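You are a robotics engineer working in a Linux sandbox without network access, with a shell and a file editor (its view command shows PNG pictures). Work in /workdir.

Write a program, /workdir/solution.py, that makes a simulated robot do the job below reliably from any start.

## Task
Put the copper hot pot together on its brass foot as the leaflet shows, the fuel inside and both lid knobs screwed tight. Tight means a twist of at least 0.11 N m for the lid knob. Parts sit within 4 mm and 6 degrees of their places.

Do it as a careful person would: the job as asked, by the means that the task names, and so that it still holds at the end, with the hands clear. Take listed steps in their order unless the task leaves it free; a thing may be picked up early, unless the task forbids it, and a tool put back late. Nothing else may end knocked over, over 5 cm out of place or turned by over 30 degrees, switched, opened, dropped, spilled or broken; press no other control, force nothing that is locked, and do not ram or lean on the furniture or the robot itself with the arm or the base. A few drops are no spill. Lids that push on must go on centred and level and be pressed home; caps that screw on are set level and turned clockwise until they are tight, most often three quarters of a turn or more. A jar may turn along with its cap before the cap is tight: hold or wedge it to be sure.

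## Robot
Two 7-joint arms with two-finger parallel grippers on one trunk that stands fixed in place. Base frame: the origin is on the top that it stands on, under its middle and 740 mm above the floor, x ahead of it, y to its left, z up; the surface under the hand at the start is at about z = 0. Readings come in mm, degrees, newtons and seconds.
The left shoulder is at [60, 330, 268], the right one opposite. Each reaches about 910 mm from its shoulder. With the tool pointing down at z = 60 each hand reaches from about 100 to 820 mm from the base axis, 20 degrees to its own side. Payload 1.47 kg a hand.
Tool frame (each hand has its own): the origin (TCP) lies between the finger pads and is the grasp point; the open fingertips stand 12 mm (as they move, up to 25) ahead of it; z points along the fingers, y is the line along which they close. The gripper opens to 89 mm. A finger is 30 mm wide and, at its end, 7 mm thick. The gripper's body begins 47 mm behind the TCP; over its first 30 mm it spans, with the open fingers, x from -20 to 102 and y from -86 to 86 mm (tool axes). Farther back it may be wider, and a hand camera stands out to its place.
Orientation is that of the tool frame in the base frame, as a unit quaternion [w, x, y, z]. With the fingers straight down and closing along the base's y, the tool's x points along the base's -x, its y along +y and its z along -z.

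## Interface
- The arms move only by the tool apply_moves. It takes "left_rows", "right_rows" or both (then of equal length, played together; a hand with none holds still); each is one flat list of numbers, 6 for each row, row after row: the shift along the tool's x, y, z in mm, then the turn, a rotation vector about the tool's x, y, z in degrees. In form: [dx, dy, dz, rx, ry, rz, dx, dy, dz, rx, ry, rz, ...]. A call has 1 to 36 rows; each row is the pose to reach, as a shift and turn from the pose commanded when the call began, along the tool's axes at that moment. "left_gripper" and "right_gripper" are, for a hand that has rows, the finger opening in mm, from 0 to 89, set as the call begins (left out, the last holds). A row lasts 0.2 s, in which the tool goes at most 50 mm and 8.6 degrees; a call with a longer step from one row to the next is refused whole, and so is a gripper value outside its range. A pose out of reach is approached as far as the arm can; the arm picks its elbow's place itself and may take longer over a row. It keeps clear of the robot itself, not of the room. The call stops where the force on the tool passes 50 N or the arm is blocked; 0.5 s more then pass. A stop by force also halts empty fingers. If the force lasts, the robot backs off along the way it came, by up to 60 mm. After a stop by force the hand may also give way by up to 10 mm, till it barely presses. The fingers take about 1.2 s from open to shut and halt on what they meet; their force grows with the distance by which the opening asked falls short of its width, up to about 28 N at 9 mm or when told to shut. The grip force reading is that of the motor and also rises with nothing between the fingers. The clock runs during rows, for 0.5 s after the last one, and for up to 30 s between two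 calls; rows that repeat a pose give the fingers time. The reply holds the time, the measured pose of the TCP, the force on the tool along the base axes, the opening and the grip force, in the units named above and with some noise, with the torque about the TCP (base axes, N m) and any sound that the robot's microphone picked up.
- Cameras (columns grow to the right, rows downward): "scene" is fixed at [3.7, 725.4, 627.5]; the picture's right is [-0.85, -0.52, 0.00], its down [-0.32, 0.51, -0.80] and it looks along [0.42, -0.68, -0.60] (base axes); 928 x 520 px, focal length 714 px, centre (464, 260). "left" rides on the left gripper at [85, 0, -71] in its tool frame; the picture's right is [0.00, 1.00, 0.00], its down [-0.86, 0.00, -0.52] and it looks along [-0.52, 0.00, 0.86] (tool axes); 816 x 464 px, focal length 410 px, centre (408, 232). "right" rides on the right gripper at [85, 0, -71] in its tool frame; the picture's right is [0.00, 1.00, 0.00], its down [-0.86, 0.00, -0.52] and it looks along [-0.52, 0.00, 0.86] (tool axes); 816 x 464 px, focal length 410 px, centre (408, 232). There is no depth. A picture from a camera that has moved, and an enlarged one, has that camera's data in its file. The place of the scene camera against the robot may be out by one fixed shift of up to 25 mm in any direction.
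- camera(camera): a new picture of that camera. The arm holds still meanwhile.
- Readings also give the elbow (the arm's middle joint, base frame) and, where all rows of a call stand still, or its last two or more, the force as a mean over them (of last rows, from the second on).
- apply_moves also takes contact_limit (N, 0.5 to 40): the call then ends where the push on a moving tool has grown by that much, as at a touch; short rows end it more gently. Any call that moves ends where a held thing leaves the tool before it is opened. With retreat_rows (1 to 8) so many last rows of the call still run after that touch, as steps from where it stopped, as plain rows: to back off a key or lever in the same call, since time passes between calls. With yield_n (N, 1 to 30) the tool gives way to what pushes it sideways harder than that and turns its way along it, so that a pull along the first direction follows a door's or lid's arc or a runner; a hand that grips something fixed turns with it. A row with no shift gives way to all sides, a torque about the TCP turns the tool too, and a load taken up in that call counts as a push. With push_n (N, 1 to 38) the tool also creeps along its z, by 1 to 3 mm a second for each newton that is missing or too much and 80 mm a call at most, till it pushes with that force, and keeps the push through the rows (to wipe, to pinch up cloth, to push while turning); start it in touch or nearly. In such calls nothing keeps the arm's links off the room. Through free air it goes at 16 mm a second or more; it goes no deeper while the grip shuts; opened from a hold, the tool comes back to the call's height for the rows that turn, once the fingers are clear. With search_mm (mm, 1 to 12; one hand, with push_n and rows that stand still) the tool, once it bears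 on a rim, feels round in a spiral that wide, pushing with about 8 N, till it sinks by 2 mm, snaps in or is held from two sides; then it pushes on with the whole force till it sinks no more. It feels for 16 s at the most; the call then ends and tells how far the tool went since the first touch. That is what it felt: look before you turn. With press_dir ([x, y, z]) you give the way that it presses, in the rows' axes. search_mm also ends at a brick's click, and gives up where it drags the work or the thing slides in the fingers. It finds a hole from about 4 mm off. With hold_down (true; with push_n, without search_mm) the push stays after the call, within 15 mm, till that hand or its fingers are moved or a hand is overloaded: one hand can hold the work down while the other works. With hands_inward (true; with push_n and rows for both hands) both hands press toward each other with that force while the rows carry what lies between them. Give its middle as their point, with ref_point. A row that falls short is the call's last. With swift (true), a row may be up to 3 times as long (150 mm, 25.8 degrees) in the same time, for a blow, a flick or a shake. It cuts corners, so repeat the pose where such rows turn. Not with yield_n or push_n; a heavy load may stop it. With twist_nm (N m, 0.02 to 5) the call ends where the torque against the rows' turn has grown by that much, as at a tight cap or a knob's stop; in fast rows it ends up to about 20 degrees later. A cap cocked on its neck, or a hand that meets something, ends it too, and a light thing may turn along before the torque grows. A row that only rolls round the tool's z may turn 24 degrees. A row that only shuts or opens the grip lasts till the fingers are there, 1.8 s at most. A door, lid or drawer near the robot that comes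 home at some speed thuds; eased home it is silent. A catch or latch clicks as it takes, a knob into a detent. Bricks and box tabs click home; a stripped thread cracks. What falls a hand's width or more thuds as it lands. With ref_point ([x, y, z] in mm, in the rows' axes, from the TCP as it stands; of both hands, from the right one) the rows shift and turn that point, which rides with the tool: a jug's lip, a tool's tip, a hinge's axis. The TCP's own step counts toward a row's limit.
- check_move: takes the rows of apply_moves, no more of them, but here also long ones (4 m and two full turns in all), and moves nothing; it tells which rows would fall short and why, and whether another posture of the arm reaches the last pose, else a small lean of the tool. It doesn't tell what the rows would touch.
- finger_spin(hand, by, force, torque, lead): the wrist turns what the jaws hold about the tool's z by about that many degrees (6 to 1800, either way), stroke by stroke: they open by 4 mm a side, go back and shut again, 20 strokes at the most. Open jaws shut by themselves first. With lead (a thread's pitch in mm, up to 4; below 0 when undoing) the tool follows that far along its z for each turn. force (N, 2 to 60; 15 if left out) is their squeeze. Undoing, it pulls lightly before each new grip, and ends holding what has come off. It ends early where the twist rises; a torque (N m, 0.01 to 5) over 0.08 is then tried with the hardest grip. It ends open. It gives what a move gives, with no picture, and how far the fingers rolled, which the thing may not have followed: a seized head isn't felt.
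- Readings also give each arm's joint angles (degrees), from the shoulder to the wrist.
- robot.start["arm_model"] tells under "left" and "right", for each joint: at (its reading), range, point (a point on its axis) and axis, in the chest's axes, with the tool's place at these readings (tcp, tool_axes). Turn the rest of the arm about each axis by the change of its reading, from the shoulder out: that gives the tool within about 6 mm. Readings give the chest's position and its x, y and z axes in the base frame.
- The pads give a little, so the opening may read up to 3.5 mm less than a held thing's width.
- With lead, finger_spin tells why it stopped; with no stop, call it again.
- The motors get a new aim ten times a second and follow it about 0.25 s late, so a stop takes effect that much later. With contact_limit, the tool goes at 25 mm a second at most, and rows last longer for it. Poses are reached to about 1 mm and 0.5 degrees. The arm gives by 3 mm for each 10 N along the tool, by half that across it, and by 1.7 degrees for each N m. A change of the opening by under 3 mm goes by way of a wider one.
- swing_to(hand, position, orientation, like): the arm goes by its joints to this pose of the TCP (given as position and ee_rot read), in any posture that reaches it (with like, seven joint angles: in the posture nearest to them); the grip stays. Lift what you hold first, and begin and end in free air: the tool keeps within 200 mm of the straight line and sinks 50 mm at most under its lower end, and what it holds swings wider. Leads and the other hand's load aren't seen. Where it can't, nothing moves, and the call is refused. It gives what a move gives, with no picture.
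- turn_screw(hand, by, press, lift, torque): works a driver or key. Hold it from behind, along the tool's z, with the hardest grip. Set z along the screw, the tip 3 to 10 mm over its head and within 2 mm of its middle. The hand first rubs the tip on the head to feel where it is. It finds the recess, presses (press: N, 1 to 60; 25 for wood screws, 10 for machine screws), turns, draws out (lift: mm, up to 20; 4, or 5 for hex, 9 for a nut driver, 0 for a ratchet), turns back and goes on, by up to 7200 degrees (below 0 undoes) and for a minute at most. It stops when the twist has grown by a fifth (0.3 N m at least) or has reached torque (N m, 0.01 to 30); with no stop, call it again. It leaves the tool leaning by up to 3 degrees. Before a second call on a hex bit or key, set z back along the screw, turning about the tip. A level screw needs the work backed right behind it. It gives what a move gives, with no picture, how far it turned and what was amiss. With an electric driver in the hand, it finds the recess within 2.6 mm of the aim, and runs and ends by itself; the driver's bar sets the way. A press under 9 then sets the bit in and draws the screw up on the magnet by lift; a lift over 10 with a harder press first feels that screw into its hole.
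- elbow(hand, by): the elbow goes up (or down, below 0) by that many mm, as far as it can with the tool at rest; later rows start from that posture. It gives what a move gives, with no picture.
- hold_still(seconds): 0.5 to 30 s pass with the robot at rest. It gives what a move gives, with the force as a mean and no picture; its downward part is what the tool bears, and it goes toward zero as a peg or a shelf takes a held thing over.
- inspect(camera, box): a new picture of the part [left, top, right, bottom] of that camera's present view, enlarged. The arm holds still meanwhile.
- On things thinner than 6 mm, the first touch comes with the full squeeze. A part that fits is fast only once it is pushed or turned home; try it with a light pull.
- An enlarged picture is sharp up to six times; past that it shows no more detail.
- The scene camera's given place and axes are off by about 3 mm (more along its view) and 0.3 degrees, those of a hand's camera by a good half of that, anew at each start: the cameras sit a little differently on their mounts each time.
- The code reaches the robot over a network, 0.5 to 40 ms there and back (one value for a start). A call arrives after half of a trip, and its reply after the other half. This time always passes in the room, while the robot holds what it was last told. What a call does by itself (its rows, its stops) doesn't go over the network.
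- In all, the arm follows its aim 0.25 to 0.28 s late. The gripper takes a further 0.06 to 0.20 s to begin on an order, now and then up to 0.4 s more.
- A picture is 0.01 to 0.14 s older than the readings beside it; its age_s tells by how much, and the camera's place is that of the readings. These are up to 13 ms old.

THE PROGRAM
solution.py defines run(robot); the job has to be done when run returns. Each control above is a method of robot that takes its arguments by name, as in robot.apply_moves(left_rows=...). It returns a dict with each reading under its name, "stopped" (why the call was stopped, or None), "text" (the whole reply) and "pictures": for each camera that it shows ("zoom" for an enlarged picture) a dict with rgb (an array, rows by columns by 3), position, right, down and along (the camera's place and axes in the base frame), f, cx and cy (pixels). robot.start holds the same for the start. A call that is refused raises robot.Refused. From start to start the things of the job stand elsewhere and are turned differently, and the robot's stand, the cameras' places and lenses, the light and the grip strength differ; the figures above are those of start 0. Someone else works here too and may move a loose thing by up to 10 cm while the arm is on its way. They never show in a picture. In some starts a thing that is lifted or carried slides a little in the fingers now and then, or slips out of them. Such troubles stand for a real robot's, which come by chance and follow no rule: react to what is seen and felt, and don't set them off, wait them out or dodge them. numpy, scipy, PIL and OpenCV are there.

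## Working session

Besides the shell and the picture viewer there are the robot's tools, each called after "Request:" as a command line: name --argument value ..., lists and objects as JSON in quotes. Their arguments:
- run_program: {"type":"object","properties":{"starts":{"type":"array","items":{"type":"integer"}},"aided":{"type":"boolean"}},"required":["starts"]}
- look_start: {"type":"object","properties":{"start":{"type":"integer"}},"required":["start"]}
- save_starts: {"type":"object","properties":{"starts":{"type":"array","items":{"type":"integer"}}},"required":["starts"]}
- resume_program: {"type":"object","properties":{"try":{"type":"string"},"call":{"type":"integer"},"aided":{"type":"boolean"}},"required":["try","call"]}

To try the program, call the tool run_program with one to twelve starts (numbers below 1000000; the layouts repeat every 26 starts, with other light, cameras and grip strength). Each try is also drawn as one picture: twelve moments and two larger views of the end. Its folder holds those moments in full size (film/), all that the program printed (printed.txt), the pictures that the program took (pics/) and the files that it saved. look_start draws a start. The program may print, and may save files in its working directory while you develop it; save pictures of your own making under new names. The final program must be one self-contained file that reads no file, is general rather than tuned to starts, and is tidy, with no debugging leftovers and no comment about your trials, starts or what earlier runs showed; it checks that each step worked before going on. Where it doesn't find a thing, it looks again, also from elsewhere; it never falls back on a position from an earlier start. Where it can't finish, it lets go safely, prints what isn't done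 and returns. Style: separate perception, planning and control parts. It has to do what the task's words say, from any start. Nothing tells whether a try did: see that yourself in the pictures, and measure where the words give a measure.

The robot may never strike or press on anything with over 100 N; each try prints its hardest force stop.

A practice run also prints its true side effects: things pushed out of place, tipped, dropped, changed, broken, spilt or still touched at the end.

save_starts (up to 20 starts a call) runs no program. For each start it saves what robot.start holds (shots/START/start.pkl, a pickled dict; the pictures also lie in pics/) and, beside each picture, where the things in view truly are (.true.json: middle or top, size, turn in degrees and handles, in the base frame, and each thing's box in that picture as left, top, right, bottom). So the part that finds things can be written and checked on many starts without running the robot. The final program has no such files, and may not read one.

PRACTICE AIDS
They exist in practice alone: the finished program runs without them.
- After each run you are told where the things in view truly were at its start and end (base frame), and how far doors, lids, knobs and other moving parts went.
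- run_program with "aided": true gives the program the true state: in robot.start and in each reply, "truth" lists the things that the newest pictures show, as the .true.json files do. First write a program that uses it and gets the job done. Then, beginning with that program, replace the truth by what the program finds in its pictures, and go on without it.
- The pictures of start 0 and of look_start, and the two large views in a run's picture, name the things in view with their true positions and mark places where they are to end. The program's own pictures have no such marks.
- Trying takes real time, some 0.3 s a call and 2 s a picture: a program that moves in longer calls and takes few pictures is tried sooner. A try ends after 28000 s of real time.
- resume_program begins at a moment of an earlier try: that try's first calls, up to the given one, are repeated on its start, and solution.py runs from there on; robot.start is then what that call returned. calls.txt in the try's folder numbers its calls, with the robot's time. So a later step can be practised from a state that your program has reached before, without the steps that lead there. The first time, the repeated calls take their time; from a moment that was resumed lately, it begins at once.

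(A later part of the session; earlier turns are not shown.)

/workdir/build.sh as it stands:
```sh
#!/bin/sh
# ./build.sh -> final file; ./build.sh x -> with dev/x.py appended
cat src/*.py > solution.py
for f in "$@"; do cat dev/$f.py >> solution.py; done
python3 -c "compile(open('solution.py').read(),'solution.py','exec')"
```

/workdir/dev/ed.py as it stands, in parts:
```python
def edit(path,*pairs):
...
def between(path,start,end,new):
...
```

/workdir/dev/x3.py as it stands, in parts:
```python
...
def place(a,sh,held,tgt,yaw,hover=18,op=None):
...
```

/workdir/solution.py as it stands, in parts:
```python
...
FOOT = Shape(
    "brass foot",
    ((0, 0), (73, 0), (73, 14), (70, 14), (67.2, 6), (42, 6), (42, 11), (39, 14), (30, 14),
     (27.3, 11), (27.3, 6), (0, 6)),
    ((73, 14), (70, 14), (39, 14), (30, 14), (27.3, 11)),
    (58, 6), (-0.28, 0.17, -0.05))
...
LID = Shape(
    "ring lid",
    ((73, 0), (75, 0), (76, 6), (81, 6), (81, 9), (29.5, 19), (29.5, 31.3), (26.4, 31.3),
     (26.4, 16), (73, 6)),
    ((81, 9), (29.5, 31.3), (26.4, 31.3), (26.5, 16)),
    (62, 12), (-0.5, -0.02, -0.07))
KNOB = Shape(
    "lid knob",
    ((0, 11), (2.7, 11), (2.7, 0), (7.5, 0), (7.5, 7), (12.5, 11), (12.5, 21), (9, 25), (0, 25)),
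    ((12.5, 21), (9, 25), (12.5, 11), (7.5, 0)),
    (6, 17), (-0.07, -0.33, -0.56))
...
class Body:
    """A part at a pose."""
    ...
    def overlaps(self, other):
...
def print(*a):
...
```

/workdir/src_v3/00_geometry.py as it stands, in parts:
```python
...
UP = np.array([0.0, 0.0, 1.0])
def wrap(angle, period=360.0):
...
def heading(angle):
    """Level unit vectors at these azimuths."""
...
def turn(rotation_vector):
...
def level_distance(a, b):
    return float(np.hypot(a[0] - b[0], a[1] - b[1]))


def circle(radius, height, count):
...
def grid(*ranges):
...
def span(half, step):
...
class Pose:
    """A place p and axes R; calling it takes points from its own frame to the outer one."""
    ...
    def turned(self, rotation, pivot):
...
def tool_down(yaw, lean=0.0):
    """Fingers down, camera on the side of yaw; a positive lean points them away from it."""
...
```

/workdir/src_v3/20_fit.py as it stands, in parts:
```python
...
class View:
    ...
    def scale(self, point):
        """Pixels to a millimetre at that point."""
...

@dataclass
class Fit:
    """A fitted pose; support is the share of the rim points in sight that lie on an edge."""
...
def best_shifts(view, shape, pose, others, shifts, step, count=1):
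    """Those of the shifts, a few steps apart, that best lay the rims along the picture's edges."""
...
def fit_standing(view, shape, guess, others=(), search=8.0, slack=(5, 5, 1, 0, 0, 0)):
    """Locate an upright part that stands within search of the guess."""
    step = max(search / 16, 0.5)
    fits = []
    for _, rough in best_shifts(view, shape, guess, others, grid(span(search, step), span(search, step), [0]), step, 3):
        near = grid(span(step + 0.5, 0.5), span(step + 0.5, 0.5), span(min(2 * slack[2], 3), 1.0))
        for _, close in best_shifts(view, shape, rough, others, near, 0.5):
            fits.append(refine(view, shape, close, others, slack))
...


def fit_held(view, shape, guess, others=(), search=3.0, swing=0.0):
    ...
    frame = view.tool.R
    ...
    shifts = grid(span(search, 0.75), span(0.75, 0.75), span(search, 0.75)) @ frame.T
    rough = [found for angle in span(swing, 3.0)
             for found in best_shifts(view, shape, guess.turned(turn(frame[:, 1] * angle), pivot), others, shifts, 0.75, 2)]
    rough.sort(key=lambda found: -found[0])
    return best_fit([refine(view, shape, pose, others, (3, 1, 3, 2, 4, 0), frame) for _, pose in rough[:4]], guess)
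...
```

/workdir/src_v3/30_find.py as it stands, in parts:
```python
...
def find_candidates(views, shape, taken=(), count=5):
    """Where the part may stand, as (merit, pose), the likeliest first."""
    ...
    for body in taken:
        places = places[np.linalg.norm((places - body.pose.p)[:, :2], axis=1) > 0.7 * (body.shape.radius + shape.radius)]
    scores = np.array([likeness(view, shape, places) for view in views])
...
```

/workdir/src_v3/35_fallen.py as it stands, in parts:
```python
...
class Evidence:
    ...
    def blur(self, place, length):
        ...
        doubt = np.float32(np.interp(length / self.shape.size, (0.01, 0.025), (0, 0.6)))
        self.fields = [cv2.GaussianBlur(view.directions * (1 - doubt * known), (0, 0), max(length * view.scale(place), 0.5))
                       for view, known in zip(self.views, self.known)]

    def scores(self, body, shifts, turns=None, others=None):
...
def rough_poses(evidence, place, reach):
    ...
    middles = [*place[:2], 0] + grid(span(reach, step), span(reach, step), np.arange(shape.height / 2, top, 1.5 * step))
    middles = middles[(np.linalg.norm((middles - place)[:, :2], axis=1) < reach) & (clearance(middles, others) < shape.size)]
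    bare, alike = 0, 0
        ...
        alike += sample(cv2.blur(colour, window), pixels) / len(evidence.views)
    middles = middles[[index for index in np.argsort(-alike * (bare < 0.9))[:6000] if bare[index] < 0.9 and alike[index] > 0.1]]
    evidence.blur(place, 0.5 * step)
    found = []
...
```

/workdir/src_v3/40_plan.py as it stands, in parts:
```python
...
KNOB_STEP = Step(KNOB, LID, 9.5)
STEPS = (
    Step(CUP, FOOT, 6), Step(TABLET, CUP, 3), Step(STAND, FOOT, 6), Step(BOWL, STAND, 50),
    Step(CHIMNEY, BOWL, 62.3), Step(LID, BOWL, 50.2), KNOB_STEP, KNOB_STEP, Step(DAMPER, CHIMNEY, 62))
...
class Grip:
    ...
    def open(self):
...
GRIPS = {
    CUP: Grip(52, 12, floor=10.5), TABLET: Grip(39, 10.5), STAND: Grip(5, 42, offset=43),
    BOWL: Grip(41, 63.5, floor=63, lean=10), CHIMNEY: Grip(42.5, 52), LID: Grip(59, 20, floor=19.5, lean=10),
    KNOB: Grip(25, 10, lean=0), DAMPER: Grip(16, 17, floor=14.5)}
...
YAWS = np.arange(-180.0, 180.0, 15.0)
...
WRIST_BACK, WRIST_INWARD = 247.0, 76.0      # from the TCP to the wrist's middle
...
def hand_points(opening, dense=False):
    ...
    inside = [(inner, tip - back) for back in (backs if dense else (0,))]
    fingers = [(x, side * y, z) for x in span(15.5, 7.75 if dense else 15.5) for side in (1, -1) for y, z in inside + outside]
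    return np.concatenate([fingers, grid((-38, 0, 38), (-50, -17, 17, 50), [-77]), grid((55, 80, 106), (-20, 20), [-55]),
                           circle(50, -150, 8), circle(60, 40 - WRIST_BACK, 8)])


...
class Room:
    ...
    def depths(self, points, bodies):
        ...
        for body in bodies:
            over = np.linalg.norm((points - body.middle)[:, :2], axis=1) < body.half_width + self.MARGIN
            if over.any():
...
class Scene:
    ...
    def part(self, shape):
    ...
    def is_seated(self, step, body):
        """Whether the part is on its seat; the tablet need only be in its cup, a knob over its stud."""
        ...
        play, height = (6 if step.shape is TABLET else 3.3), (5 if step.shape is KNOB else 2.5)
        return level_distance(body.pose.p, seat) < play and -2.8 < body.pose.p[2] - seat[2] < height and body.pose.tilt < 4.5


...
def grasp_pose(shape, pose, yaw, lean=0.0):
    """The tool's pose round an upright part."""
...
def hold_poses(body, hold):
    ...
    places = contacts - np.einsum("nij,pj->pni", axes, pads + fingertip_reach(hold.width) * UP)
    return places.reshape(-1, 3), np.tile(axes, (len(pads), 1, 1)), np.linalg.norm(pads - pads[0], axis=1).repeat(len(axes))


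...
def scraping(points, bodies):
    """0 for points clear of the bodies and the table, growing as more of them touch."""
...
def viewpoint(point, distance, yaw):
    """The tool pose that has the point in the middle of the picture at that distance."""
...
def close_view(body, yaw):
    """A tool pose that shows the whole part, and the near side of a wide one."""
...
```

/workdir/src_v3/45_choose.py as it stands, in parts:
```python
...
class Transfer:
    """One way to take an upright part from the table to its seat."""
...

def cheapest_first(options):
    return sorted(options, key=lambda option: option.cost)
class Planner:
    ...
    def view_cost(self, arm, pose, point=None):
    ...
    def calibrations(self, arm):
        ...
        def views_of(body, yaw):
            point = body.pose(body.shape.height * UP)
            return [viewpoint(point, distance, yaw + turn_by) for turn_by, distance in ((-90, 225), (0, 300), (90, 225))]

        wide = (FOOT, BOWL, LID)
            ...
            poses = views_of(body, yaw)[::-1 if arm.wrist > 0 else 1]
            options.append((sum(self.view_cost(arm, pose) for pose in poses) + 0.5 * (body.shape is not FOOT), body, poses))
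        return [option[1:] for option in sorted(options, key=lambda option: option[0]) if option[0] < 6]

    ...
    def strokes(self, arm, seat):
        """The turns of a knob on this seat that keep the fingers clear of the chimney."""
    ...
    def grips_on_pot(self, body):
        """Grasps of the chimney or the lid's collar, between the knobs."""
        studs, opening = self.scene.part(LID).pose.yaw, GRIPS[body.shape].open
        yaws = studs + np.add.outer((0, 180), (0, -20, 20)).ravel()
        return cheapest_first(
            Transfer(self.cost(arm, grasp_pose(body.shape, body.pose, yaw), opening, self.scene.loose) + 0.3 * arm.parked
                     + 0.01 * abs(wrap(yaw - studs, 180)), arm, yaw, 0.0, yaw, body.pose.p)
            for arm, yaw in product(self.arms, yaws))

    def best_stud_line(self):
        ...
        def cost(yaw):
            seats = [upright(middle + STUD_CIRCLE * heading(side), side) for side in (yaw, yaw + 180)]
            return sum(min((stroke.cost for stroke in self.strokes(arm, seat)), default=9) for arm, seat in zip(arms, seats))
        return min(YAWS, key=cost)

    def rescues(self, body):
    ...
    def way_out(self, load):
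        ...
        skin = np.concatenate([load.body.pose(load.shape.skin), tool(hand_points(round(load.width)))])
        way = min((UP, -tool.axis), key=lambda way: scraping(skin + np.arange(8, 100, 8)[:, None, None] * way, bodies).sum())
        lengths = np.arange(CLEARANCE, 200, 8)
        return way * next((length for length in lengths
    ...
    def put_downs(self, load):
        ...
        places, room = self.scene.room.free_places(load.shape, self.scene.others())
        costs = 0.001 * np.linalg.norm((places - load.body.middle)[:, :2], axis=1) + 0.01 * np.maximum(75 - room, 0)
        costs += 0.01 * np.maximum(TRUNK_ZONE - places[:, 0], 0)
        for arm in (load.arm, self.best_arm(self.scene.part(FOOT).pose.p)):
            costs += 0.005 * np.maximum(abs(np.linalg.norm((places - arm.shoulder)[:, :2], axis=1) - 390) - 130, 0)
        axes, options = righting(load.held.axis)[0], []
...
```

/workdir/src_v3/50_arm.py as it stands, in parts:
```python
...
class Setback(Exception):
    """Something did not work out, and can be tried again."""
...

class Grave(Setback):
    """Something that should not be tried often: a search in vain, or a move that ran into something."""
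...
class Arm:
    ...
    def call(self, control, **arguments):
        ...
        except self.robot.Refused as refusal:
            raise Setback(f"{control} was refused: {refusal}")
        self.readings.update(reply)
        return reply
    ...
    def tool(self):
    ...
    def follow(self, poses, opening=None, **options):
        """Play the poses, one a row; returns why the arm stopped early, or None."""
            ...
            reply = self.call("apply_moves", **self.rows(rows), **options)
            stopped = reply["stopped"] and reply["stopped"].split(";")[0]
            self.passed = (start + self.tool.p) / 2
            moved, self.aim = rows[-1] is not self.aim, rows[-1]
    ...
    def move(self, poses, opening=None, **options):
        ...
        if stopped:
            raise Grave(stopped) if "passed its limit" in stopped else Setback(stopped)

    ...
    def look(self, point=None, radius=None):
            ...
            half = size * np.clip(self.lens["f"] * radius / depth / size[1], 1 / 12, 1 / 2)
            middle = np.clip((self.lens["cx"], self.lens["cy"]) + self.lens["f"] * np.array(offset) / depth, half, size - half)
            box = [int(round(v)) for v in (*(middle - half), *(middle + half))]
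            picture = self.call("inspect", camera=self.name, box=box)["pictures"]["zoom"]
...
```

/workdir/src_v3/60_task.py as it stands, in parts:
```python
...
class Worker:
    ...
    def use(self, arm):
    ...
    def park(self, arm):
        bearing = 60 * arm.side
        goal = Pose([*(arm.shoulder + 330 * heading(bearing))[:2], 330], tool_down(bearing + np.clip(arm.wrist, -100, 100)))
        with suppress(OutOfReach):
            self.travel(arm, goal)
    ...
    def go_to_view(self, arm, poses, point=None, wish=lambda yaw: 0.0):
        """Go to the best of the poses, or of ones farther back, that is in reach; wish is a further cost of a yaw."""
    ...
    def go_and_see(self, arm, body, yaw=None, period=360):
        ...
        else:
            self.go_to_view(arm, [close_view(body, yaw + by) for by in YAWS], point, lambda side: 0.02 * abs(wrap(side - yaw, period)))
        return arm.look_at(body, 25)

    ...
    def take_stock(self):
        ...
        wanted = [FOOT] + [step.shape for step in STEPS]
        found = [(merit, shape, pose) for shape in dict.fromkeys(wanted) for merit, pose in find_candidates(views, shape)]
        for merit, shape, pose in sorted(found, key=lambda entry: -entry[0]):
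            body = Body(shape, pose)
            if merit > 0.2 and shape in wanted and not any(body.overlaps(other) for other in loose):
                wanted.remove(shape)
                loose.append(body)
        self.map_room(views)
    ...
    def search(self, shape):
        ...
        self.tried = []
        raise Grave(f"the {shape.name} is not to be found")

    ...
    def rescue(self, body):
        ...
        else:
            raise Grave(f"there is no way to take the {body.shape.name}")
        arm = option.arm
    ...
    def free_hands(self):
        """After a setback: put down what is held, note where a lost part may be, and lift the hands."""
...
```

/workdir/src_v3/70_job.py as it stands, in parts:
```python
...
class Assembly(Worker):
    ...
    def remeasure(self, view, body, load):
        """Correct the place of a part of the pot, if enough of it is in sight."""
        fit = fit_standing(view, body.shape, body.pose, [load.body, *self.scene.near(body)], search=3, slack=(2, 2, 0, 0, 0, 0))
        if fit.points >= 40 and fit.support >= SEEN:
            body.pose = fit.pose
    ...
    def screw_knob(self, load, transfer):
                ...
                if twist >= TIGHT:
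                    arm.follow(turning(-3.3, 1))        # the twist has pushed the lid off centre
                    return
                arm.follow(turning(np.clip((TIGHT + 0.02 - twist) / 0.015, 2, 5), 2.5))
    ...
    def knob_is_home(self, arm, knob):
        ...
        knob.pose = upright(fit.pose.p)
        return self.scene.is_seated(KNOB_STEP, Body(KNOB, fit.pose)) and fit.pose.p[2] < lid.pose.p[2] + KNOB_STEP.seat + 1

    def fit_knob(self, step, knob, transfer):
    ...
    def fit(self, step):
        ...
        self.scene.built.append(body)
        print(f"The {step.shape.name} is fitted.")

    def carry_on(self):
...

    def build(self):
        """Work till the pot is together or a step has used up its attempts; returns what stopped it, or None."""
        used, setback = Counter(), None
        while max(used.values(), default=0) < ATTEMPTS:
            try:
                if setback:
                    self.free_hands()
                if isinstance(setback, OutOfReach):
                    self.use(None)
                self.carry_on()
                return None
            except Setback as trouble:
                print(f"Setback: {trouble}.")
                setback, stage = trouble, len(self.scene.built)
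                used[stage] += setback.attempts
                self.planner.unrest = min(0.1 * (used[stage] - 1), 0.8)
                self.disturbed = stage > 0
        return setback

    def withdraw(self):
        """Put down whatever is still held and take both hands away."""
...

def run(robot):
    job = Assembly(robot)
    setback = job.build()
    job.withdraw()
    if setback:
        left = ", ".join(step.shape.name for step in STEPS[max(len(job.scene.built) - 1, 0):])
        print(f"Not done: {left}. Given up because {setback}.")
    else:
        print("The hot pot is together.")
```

```bash
cd /workdir && ls runs/023_start1011 runs/023_start1011/film; grep -h KNOB runs/023_start10{06,11,17,24}/trace.txt | cut -c1-200
```

```text
runs/023_start1011:
calls.txt
fallen.pkl
film
film.png
log.pkl
pics
printed.txt
solution.py
trace.txt

runs/023_start1011/film:
00_0s.png
01_27s.png
02_68s.png
03_93s.png
04_118s.png
05_170s.png
06_211s.png
07_293s.png
08_364s.png
09_457s.png
10_628s.png
11_681s.png
[ 426.6] KNOB True lid [ -1.1  -1.5 106. ] twist -0.5 r 65.0 z 9.1
[ 576.1] KNOB True lid [  0.4  -0.7 106. ] twist -1.0 r 65.0 z 9.2
[ 442.0] KNOB True lid [  0.4   0.4 105.9] twist 0.4 r 64.9 z 9.0
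[ 509.4] KNOB True lid [  0.2   0.5 105.9] twist 0.6 r 65.3 z 8.9
[ 651.5] KNOB True lid [ -0.9   0.1 105.9] twist 1.0 r 65.0 z 9.0
[ 422.2] KNOB True lid [ -2.1  -0.1 105.9] twist -3.0 r 64.7 z 8.9
[ 571.1] KNOB True lid [ -0.4  -0.2 105.9] twist -3.6 r 64.6 z 8.7
[ 590.8] KNOB True lid [ -0.4   0.7 106. ] twist -0.4 r 64.8 z 8.8
[ 398.0] KNOB True lid [  1.8   0.5 106.4] twist -1.7 r 64.4 z 8.4
[ 557.8] KNOB True lid [ -0.5   0.2 106.4] twist -4.3 r 64.6 z 8.5
[ 573.0] KNOB True lid [ -0.4   0.2 106. ] twist -0.6 r 64.7 z 8.8
```

View /workdir/runs/023_start1011/film.png

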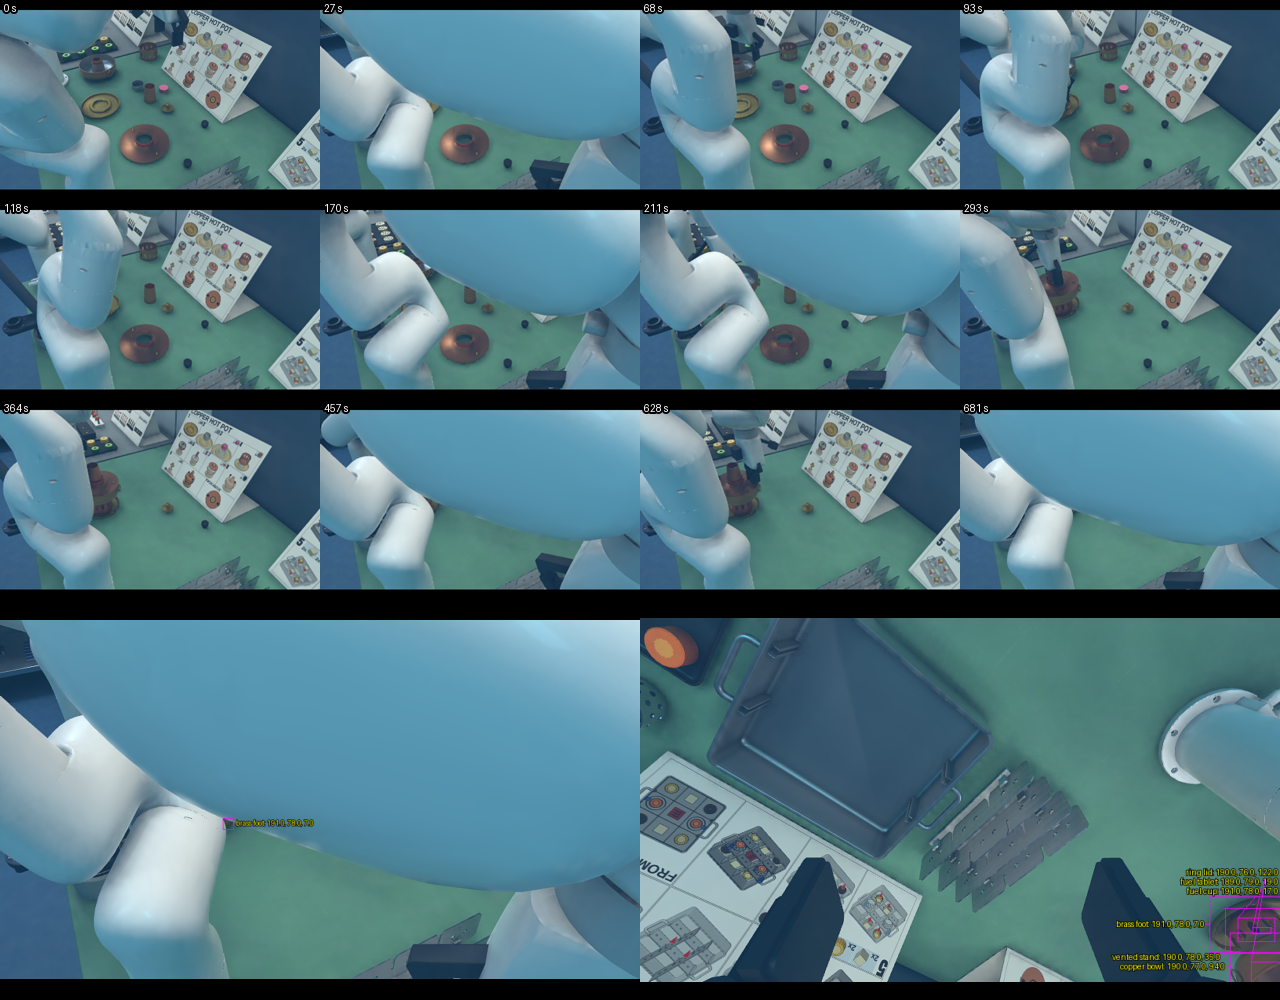

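```bash
cd /workdir && cat dev/ed.py && cat > /tmp/e1.py <<'EOF'
exec(open('/workdir/dev/ed.py').read())
edit('src/20_fit.py',
'''    rough = [found for angle in span(swing, 3.0)
             for found in best_shifts(view, shape, guess.turned(turn(frame[:, 1] * angle), pivot), others, shifts, 0.75, 2)]
''','''    swung = [guess.turned(turn(frame[:, 1] * angle), pivot) for angle in span(swing, 3.0)]
    rough = [found for pose in swung for found in best_shifts(view, shape, pose, others, shifts, 0.75, 2)]
''',
'''    fits = []
    for _, rough in best_shifts(view, shape, guess, others, grid(span(search, step), span(search, step), [0]), step, 3):
        near = grid(span(step + 0.5, 0.5), span(step + 0.5, 0.5), span(min(2 * slack[2], 3), 1.0))
''','''    wide = grid(span(search, step), span(search, step), [0])
    near = grid(span(step + 0.5, 0.5), span(step + 0.5, 0.5), span(min(2 * slack[2], 3), 1.0))
    fits = []
    for _, rough in best_shifts(view, shape, guess, others, wide, step, 3):
''')
edit('src/00_geometry.py',
'''    return float(np.hypot(a[0] - b[0], a[1] - b[1]))
''','''    """How far apart places are, seen from above."""
    apart = np.asarray(a)[..., :2] - np.asarray(b)[..., :2]
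    return np.hypot(apart[..., 0], apart[..., 1])
''')
edit('src/30_find.py',
'''places[np.linalg.norm((places - body.pose.p)[:, :2], axis=1) > 0.7''','''places[level_distance(places, body.pose.p) > 0.7''')
edit('src/35_fallen.py',
'''        self.fields = [cv2.GaussianBlur(view.directions * (1 - doubt * known), (0, 0), max(length * view.scale(place), 0.5))
                       for view, known in zip(self.views, self.known)]
''','''        edges = [view.directions * (1 - doubt * known) for view, known in zip(self.views, self.known)]
        self.fields = [cv2.GaussianBlur(field, (0, 0), max(length * view.scale(place), 0.5))
                       for view, field in zip(self.views, edges)]
''',
'''(np.linalg.norm((middles - place)[:, :2], axis=1) < reach)''','''(level_distance(middles, place) < reach)''',
'''    middles = middles[[index for index in np.argsort(-alike * (bare < 0.9))[:6000] if bare[index] < 0.9 and alike[index] > 0.1]]
''','''    merits = alike * (bare < 0.9)
    middles = middles[np.argsort(-merits)[:min(np.count_nonzero(merits > 0.1), 6000)]]
''')
edit('src/40_plan.py',
'''    fingers = [(x, side * y, z) for x in span(15.5, 7.75 if dense else 15.5) for side in (1, -1) for y, z in inside + outside]
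    return np.concatenate([fingers, grid((-38, 0, 38), (-50, -17, 17, 50), [-77]), grid((55, 80, 106), (-20, 20), [-55]),
                           circle(50, -150, 8), circle(60, 40 - WRIST_BACK, 8)])
''','''    across = span(15.5, 7.75 if dense else 15.5)
    fingers = [(x, side * y, z) for x in across for side in (1, -1) for y, z in inside + outside]
    palm, camera = grid((-38, 0, 38), (-50, -17, 17, 50), [-77]), grid((55, 80, 106), (-20, 20), [-55])
    return np.concatenate([fingers, palm, camera, circle(50, -150, 8), circle(60, 40 - WRIST_BACK, 8)])
''',
'''np.linalg.norm((points - body.middle)[:, :2], axis=1) <''','''level_distance(points, body.middle) <''',
'''        return level_distance(body.pose.p, seat) < play and -2.8 < body.pose.p[2] - seat[2] < height and body.pose.tilt < 4.5
''','''        over = body.pose.p[2] - seat[2]
        return level_distance(body.pose.p, seat) < play and -2.8 < over < height and body.pose.tilt < 4.5
''',
'''    return places.reshape(-1, 3), np.tile(axes, (len(pads), 1, 1)), np.linalg.norm(pads - pads[0], axis=1).repeat(len(axes))
''','''    off_centre = np.linalg.norm(pads - pads[0], axis=1).repeat(len(axes))
    return places.reshape(-1, 3), np.tile(axes, (len(pads), 1, 1)), off_centre
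''')
s=open('src/45_choose.py').read()
i,j=s.index('@dataclass\nclass Load:'),s.index('def cheapest_first')
load=s[i:j]
open('src/45_choose.py','w').write(s[:i]+s[j:])
s=open('src/50_arm.py').read().rstrip('\n')
open('src/50_arm.py','w').write(s+'\n\n\n'+load.replace('"Arm"','Arm').rstrip('\n')+'\n\n')
edit('src/45_choose.py',
'''            return [viewpoint(point, distance, yaw + turn_by) for turn_by, distance in ((-90, 225), (0, 300), (90, 225))]
''','''            return [viewpoint(point, distance, yaw + by) for by, distance in ((-90, 225), (0, 300), (90, 225))]
''',
'''            options.append((sum(self.view_cost(arm, pose) for pose in poses) + 0.5 * (body.shape is not FOOT), body, poses))
''','''            cost = sum(self.view_cost(arm, pose) for pose in poses) + 0.5 * (body.shape is not FOOT)
            options.append((cost, body, poses))
''',
'''        studs, opening = self.scene.part(LID).pose.yaw, GRIPS[body.shape].open
        yaws = studs + np.add.outer((0, 180), (0, -20, 20)).ravel()
        return cheapest_first(
            Transfer(self.cost(arm, grasp_pose(body.shape, body.pose, yaw), opening, self.scene.loose) + 0.3 * arm.parked
                     + 0.01 * abs(wrap(yaw - studs, 180)), arm, yaw, 0.0, yaw, body.pose.p)
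            for arm, yaw in product(self.arms, yaws))
''','''        opening, options = GRIPS[body.shape].open, []
        for arm, side, askew in product(self.arms, (0, 180), (0, -20, 20)):
            yaw = self.scene.part(LID).pose.yaw + side + askew
            cost = self.cost(arm, grasp_pose(body.shape, body.pose, yaw), opening, self.scene.loose)
            options.append(Transfer(cost + 0.3 * arm.parked + 0.01 * abs(askew), arm, yaw, 0.0, yaw, body.pose.p))
        return cheapest_first(options)
''',
'''            return sum(min((stroke.cost for stroke in self.strokes(arm, seat)), default=9) for arm, seat in zip(arms, seats))
''','''            return sum(min((stroke.cost for stroke in self.strokes(arm, seat)), default=9)
                       for arm, seat in zip(arms, seats))
''',
'''        way = min((UP, -tool.axis), key=lambda way: scraping(skin + np.arange(8, 100, 8)[:, None, None] * way, bodies).sum())
''','''        along = np.arange(8, 100, 8)[:, None, None]
        way = min((UP, -tool.axis), key=lambda way: scraping(skin + along * way, bodies).sum())
''',
'''np.linalg.norm((places - load.body.middle)[:, :2], axis=1)''','''level_distance(places, load.body.middle)''',
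'''np.linalg.norm((places - arm.shoulder)[:, :2], axis=1)''','''level_distance(places, arm.shoulder)''')
edit('src/50_arm.py',
'''            middle = np.clip((self.lens["cx"], self.lens["cy"]) + self.lens["f"] * np.array(offset) / depth, half, size - half)
''','''            pixel = (self.lens["cx"], self.lens["cy"]) + self.lens["f"] * np.array(offset) / depth
            middle = np.clip(pixel, half, size - half)
''',
'''            raise Setback(f"{control} was refused: {refusal}")
''','''            raise Setback(f"{control} was refused: {refusal}") from refusal
''',
'''            raise Grave(stopped) if''','''            raise GraveSetback(stopped) if''','class Grave(Setback)','class GraveSetback(Setback)',
'''            stopped = reply["stopped"] and reply["stopped"].split(";")[0]
''','''            stopped = reply["stopped"] and reply["stopped"].split(";")[0].rstrip(".")
''')
edit('src/60_task.py',
'''        goal = Pose([*(arm.shoulder + 330 * heading(bearing))[:2], 330], tool_down(bearing + np.clip(arm.wrist, -100, 100)))
''','''        place = arm.shoulder + 330 * heading(bearing)
        goal = Pose([*place[:2], 330], tool_down(bearing + np.clip(arm.wrist, -100, 100)))
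''',
'''            self.go_to_view(arm, [close_view(body, yaw + by) for by in YAWS], point, lambda side: 0.02 * abs(wrap(side - yaw, period)))
''','''            poses = [close_view(body, yaw + by) for by in YAWS]
            self.go_to_view(arm, poses, point, lambda side: 0.02 * abs(wrap(side - yaw, period)))
''',
'''        found = [(merit, shape, pose) for shape in dict.fromkeys(wanted) for merit, pose in find_candidates(views, shape)]
        for merit, shape, pose in sorted(found, key=lambda entry: -entry[0]):
            body = Body(shape, pose)
            if merit > 0.2 and shape in wanted and not any(body.overlaps(other) for other in loose):
                wanted.remove(shape)
''','''        found = [(merit, Body(shape, pose))
                 for shape in dict.fromkeys(wanted) for merit, pose in find_candidates(views, shape)]
        for merit, body in sorted(found, key=lambda entry: -entry[0]):
            if merit > 0.2 and body.shape in wanted and not any(body.overlaps(other) for other in loose):
                wanted.remove(body.shape)
''',
'''raise Grave(f"the {shape.name} is not''','''raise GraveSetback(f"the {shape.name} is not''',
'''raise Grave(f"there is''','''raise GraveSetback(f"there is''')
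edit('src/70_job.py',
'''        fit = fit_standing(view, body.shape, body.pose, [load.body, *self.scene.near(body)], search=3, slack=(2, 2, 0, 0, 0, 0))
''','''        others = [load.body, *self.scene.near(body)]
        fit = fit_standing(view, body.shape, body.pose, others, search=3, slack=(2, 2, 0, 0, 0, 0))
''',
'''        return self.scene.is_seated(KNOB_STEP, Body(KNOB, fit.pose)) and fit.pose.p[2] < lid.pose.p[2] + KNOB_STEP.seat + 1
''','''        is_down = fit.pose.p[2] < lid.pose.p[2] + KNOB_STEP.seat + 1
        return is_down and self.scene.is_seated(KNOB_STEP, Body(KNOB, fit.pose))
''',
'''                    arm.follow(turning(-3.3, 1))        # the twist has pushed the lid off centre
''','''                    print(f"The knob is tight at {twist:.2f} N m.")
                    arm.follow(turning(-3.3, 1))        # ease off, as the twist has pushed the lid off centre
''',
'''        print(f"The {step.shape.name} is fitted.")
''','''        print(f"The {step.shape.name} is fitted.")
''')
between('src/70_job.py','    def build(self):','    def withdraw(self):','''    def build(self):
        """Work till the pot is together; a setback is passed on once a step has used up its attempts."""
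        used, setback = Counter(), None
        while True:
            try:
                if setback:
                    self.free_hands()
                if isinstance(setback, OutOfReach):
                    self.use(None)
                return self.carry_on()
            except Setback as trouble:
                setback, stage = trouble, len(self.scene.built)
                used[stage] += setback.attempts
                if used[stage] >= ATTEMPTS:
                    raise
                print(f"Setback: {setback}.")
                self.planner.unrest = min(0.1 * (used[stage] - 1), 0.8)
                self.disturbed = stage > 0

''')
s=open('src/70_job.py').read()
s=s[:s.index('def run(robot):')]+'''def run(robot):
    job = Assembly(robot)
    try:
        job.build()
        outcome = "The hot pot is together."
    except Exception as reason:
        left = ", ".join(step.shape.name for step in STEPS[max(len(job.scene.built) - 1, 0):])
        outcome = f"Not done: {left}. Given up because {reason}."
    job.withdraw()
    print(outcome)
'''
open('src/70_job.py','w').write(s)
EOF
python3 /tmp/e1.py && ./build.sh && awk 'length>120{print FILENAME":"FNR": "$0}' src/*.py; grep -n "Grave" src/*.py; diff <(cat src_v3/*.py) solution.py | grep -c '^[<>]'; grep -n "def build" -A3 src/70_job.py; grep -n "def withdraw" -B3 -A3 src/70_job.py
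```

```text
def edit(path,*pairs):
    path='/workdir/'+path; s=open(path).read()
    for a,b in zip(pairs[::2],pairs[1::2]):
        assert s.count(a)==1,(s.count(a),a[:80])
        s=s.replace(a,b)
    open(path,'w').write(s)
def between(path,start,end,new):
    path='/workdir/'+path; s=open(path).read(); i=s.index(start); j=s.index(end,i) if end else len(s)
    open(path,'w').write(s[:i]+new+s[j:])
src/50_arm.py:18:class GraveSetback(Setback):
src/50_arm.py:110:            raise GraveSetback(stopped) if "passed its limit" in stopped else Setback(stopped)
src/60_task.py:202:        raise GraveSetback(f"the {shape.name} is not to be found")
src/60_task.py:317:            raise GraveSetback(f"there is no way to take the {body.shape.name}")
187
333:    def build(self):
334-        """Work till the pot is together; a setback is passed on once a step has used up its attempts."""
335-        used, setback = Counter(), None
336-        while True:
349-                self.planner.unrest = min(0.1 * (used[stage] - 1), 0.8)
350-                self.disturbed = stage > 0
351-
352:    def withdraw(self):
353-        """Put down whatever is still held and take both hands away."""
354-        for _ in range(3):
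355-            try:
```

```bash
cd /workdir && cat > dev/lint.py <<'EOF'
import ast,re,builtins,collections
s=open('/workdir/solution.py').read(); t=ast.parse(s)
words=collections.Counter(re.findall(r'[A-Za-z_]\w*',s))
defs=set()
for n in ast.walk(t):
    if isinstance(n,(ast.FunctionDef,ast.ClassDef)): defs.add(n.name)
    if isinstance(n,ast.Name) and isinstance(n.ctx,ast.Store): defs.add(n.id)
    if isinstance(n,ast.Attribute) and isinstance(n.ctx,ast.Store): defs.add(n.attr)
    if isinstance(n,ast.arg): defs.add(n.arg)
    if isinstance(n,ast.alias): defs.add(n.asname or n.name)
    if isinstance(n,ast.ExceptHandler) and n.name: defs.add(n.name)
print('once:',[d for d in defs if words[d]==1])
print('undefined:',{n.id for n in ast.walk(t) if isinstance(n,ast.Name) and n.id not in defs and not hasattr(builtins,n.id)})
for f in ast.walk(t):
    if isinstance(f,ast.FunctionDef):
        loads={n.id for n in ast.walk(f) if isinstance(n,ast.Name) and isinstance(n.ctx,ast.Load)}
        st={n.id for n in ast.walk(f) if isinstance(n,ast.Name) and isinstance(n.ctx,ast.Store)}|{n.arg for n in ast.walk(f) if isinstance(n,ast.arg)}
        u=st-loads-{'_','self'}
        if u: print(f.name,'unused',u)
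attrs_l={n.attr for n in ast.walk(t) if isinstance(n,ast.Attribute) and isinstance(n.ctx,ast.Load)}
print('attrs never read:',{n.attr for n in ast.walk(t) if isinstance(n,ast.Attribute) and isinstance(n.ctx,ast.Store)}-attrs_l)
print('methods never used:',[f.name for c in t.body if isinstance(c,ast.ClassDef) for f in c.body if isinstance(f,ast.FunctionDef) and f.name not in attrs_l and not f.name.startswith('__')])
L=s.split('\n')
for i,l in enumerate(L):
    if l.startswith('# ====') and L[i+1].startswith('# ') and not L[i+1].startswith('# ===') and (L[i-1] or L[i-2] or not L[i-3]): print('blank lines before',i,L[i+1])
print(len(L),'lines')
EOF
python3 dev/lint.py; timeout 300 python3 dev/f2.py 023_start1007:0,1 2>&1 | tail -4
```

```text
once: ['__call__', '__matmul__']
undefined: set()
go_to_view unused {'yaw'}
attrs never read: set()
methods never used: []
blank lines before 302 # Perception: pictures, and fitting rims to them
blank lines before 654 # Perception: parts that have fallen, in any pose
blank lines before 804 # Planning: the steps, the free room, grasps and paths
2234 lines
start1007 0 d knob old [ 218. -129.   12.] 180 0.94 new [ 218. -128.   12.] 179 0.92 t8
start1007 1 d knob old [ 270. -118.   12.] 91 0.86 new [ 270. -118.   12.] 91 0.87 t7
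```

```bash
cd /workdir && python3 - <<'EOF'
import glob
fs=sorted(glob.glob('src/*.py'))
for f in fs:
    s=open(f).read().strip('\n')+'\n'
    if f!=fs[-1]: s+='\n\n'
    open(f,'w').write(s)
EOF
./build.sh && python3 dev/lint.py && tail -18 solution.py
```

```text
once: ['__matmul__', '__call__']
undefined: set()
go_to_view unused {'yaw'}
attrs never read: set()
methods never used: []
2235 lines
            try:
                self.free_hands()
                self.use(None)
                return
            except Setback as setback:
                print(f"Setback: {setback}.")


def run(robot):
    job = Assembly(robot)
    try:
        job.build()
        outcome = "The hot pot is together."
    except Exception as reason:
        left = ", ".join(step.shape.name for step in STEPS[max(len(job.scene.built) - 1, 0):])
        outcome = f"Not done: {left}. Given up because {reason}."
    job.withdraw()
    print(outcome)
```

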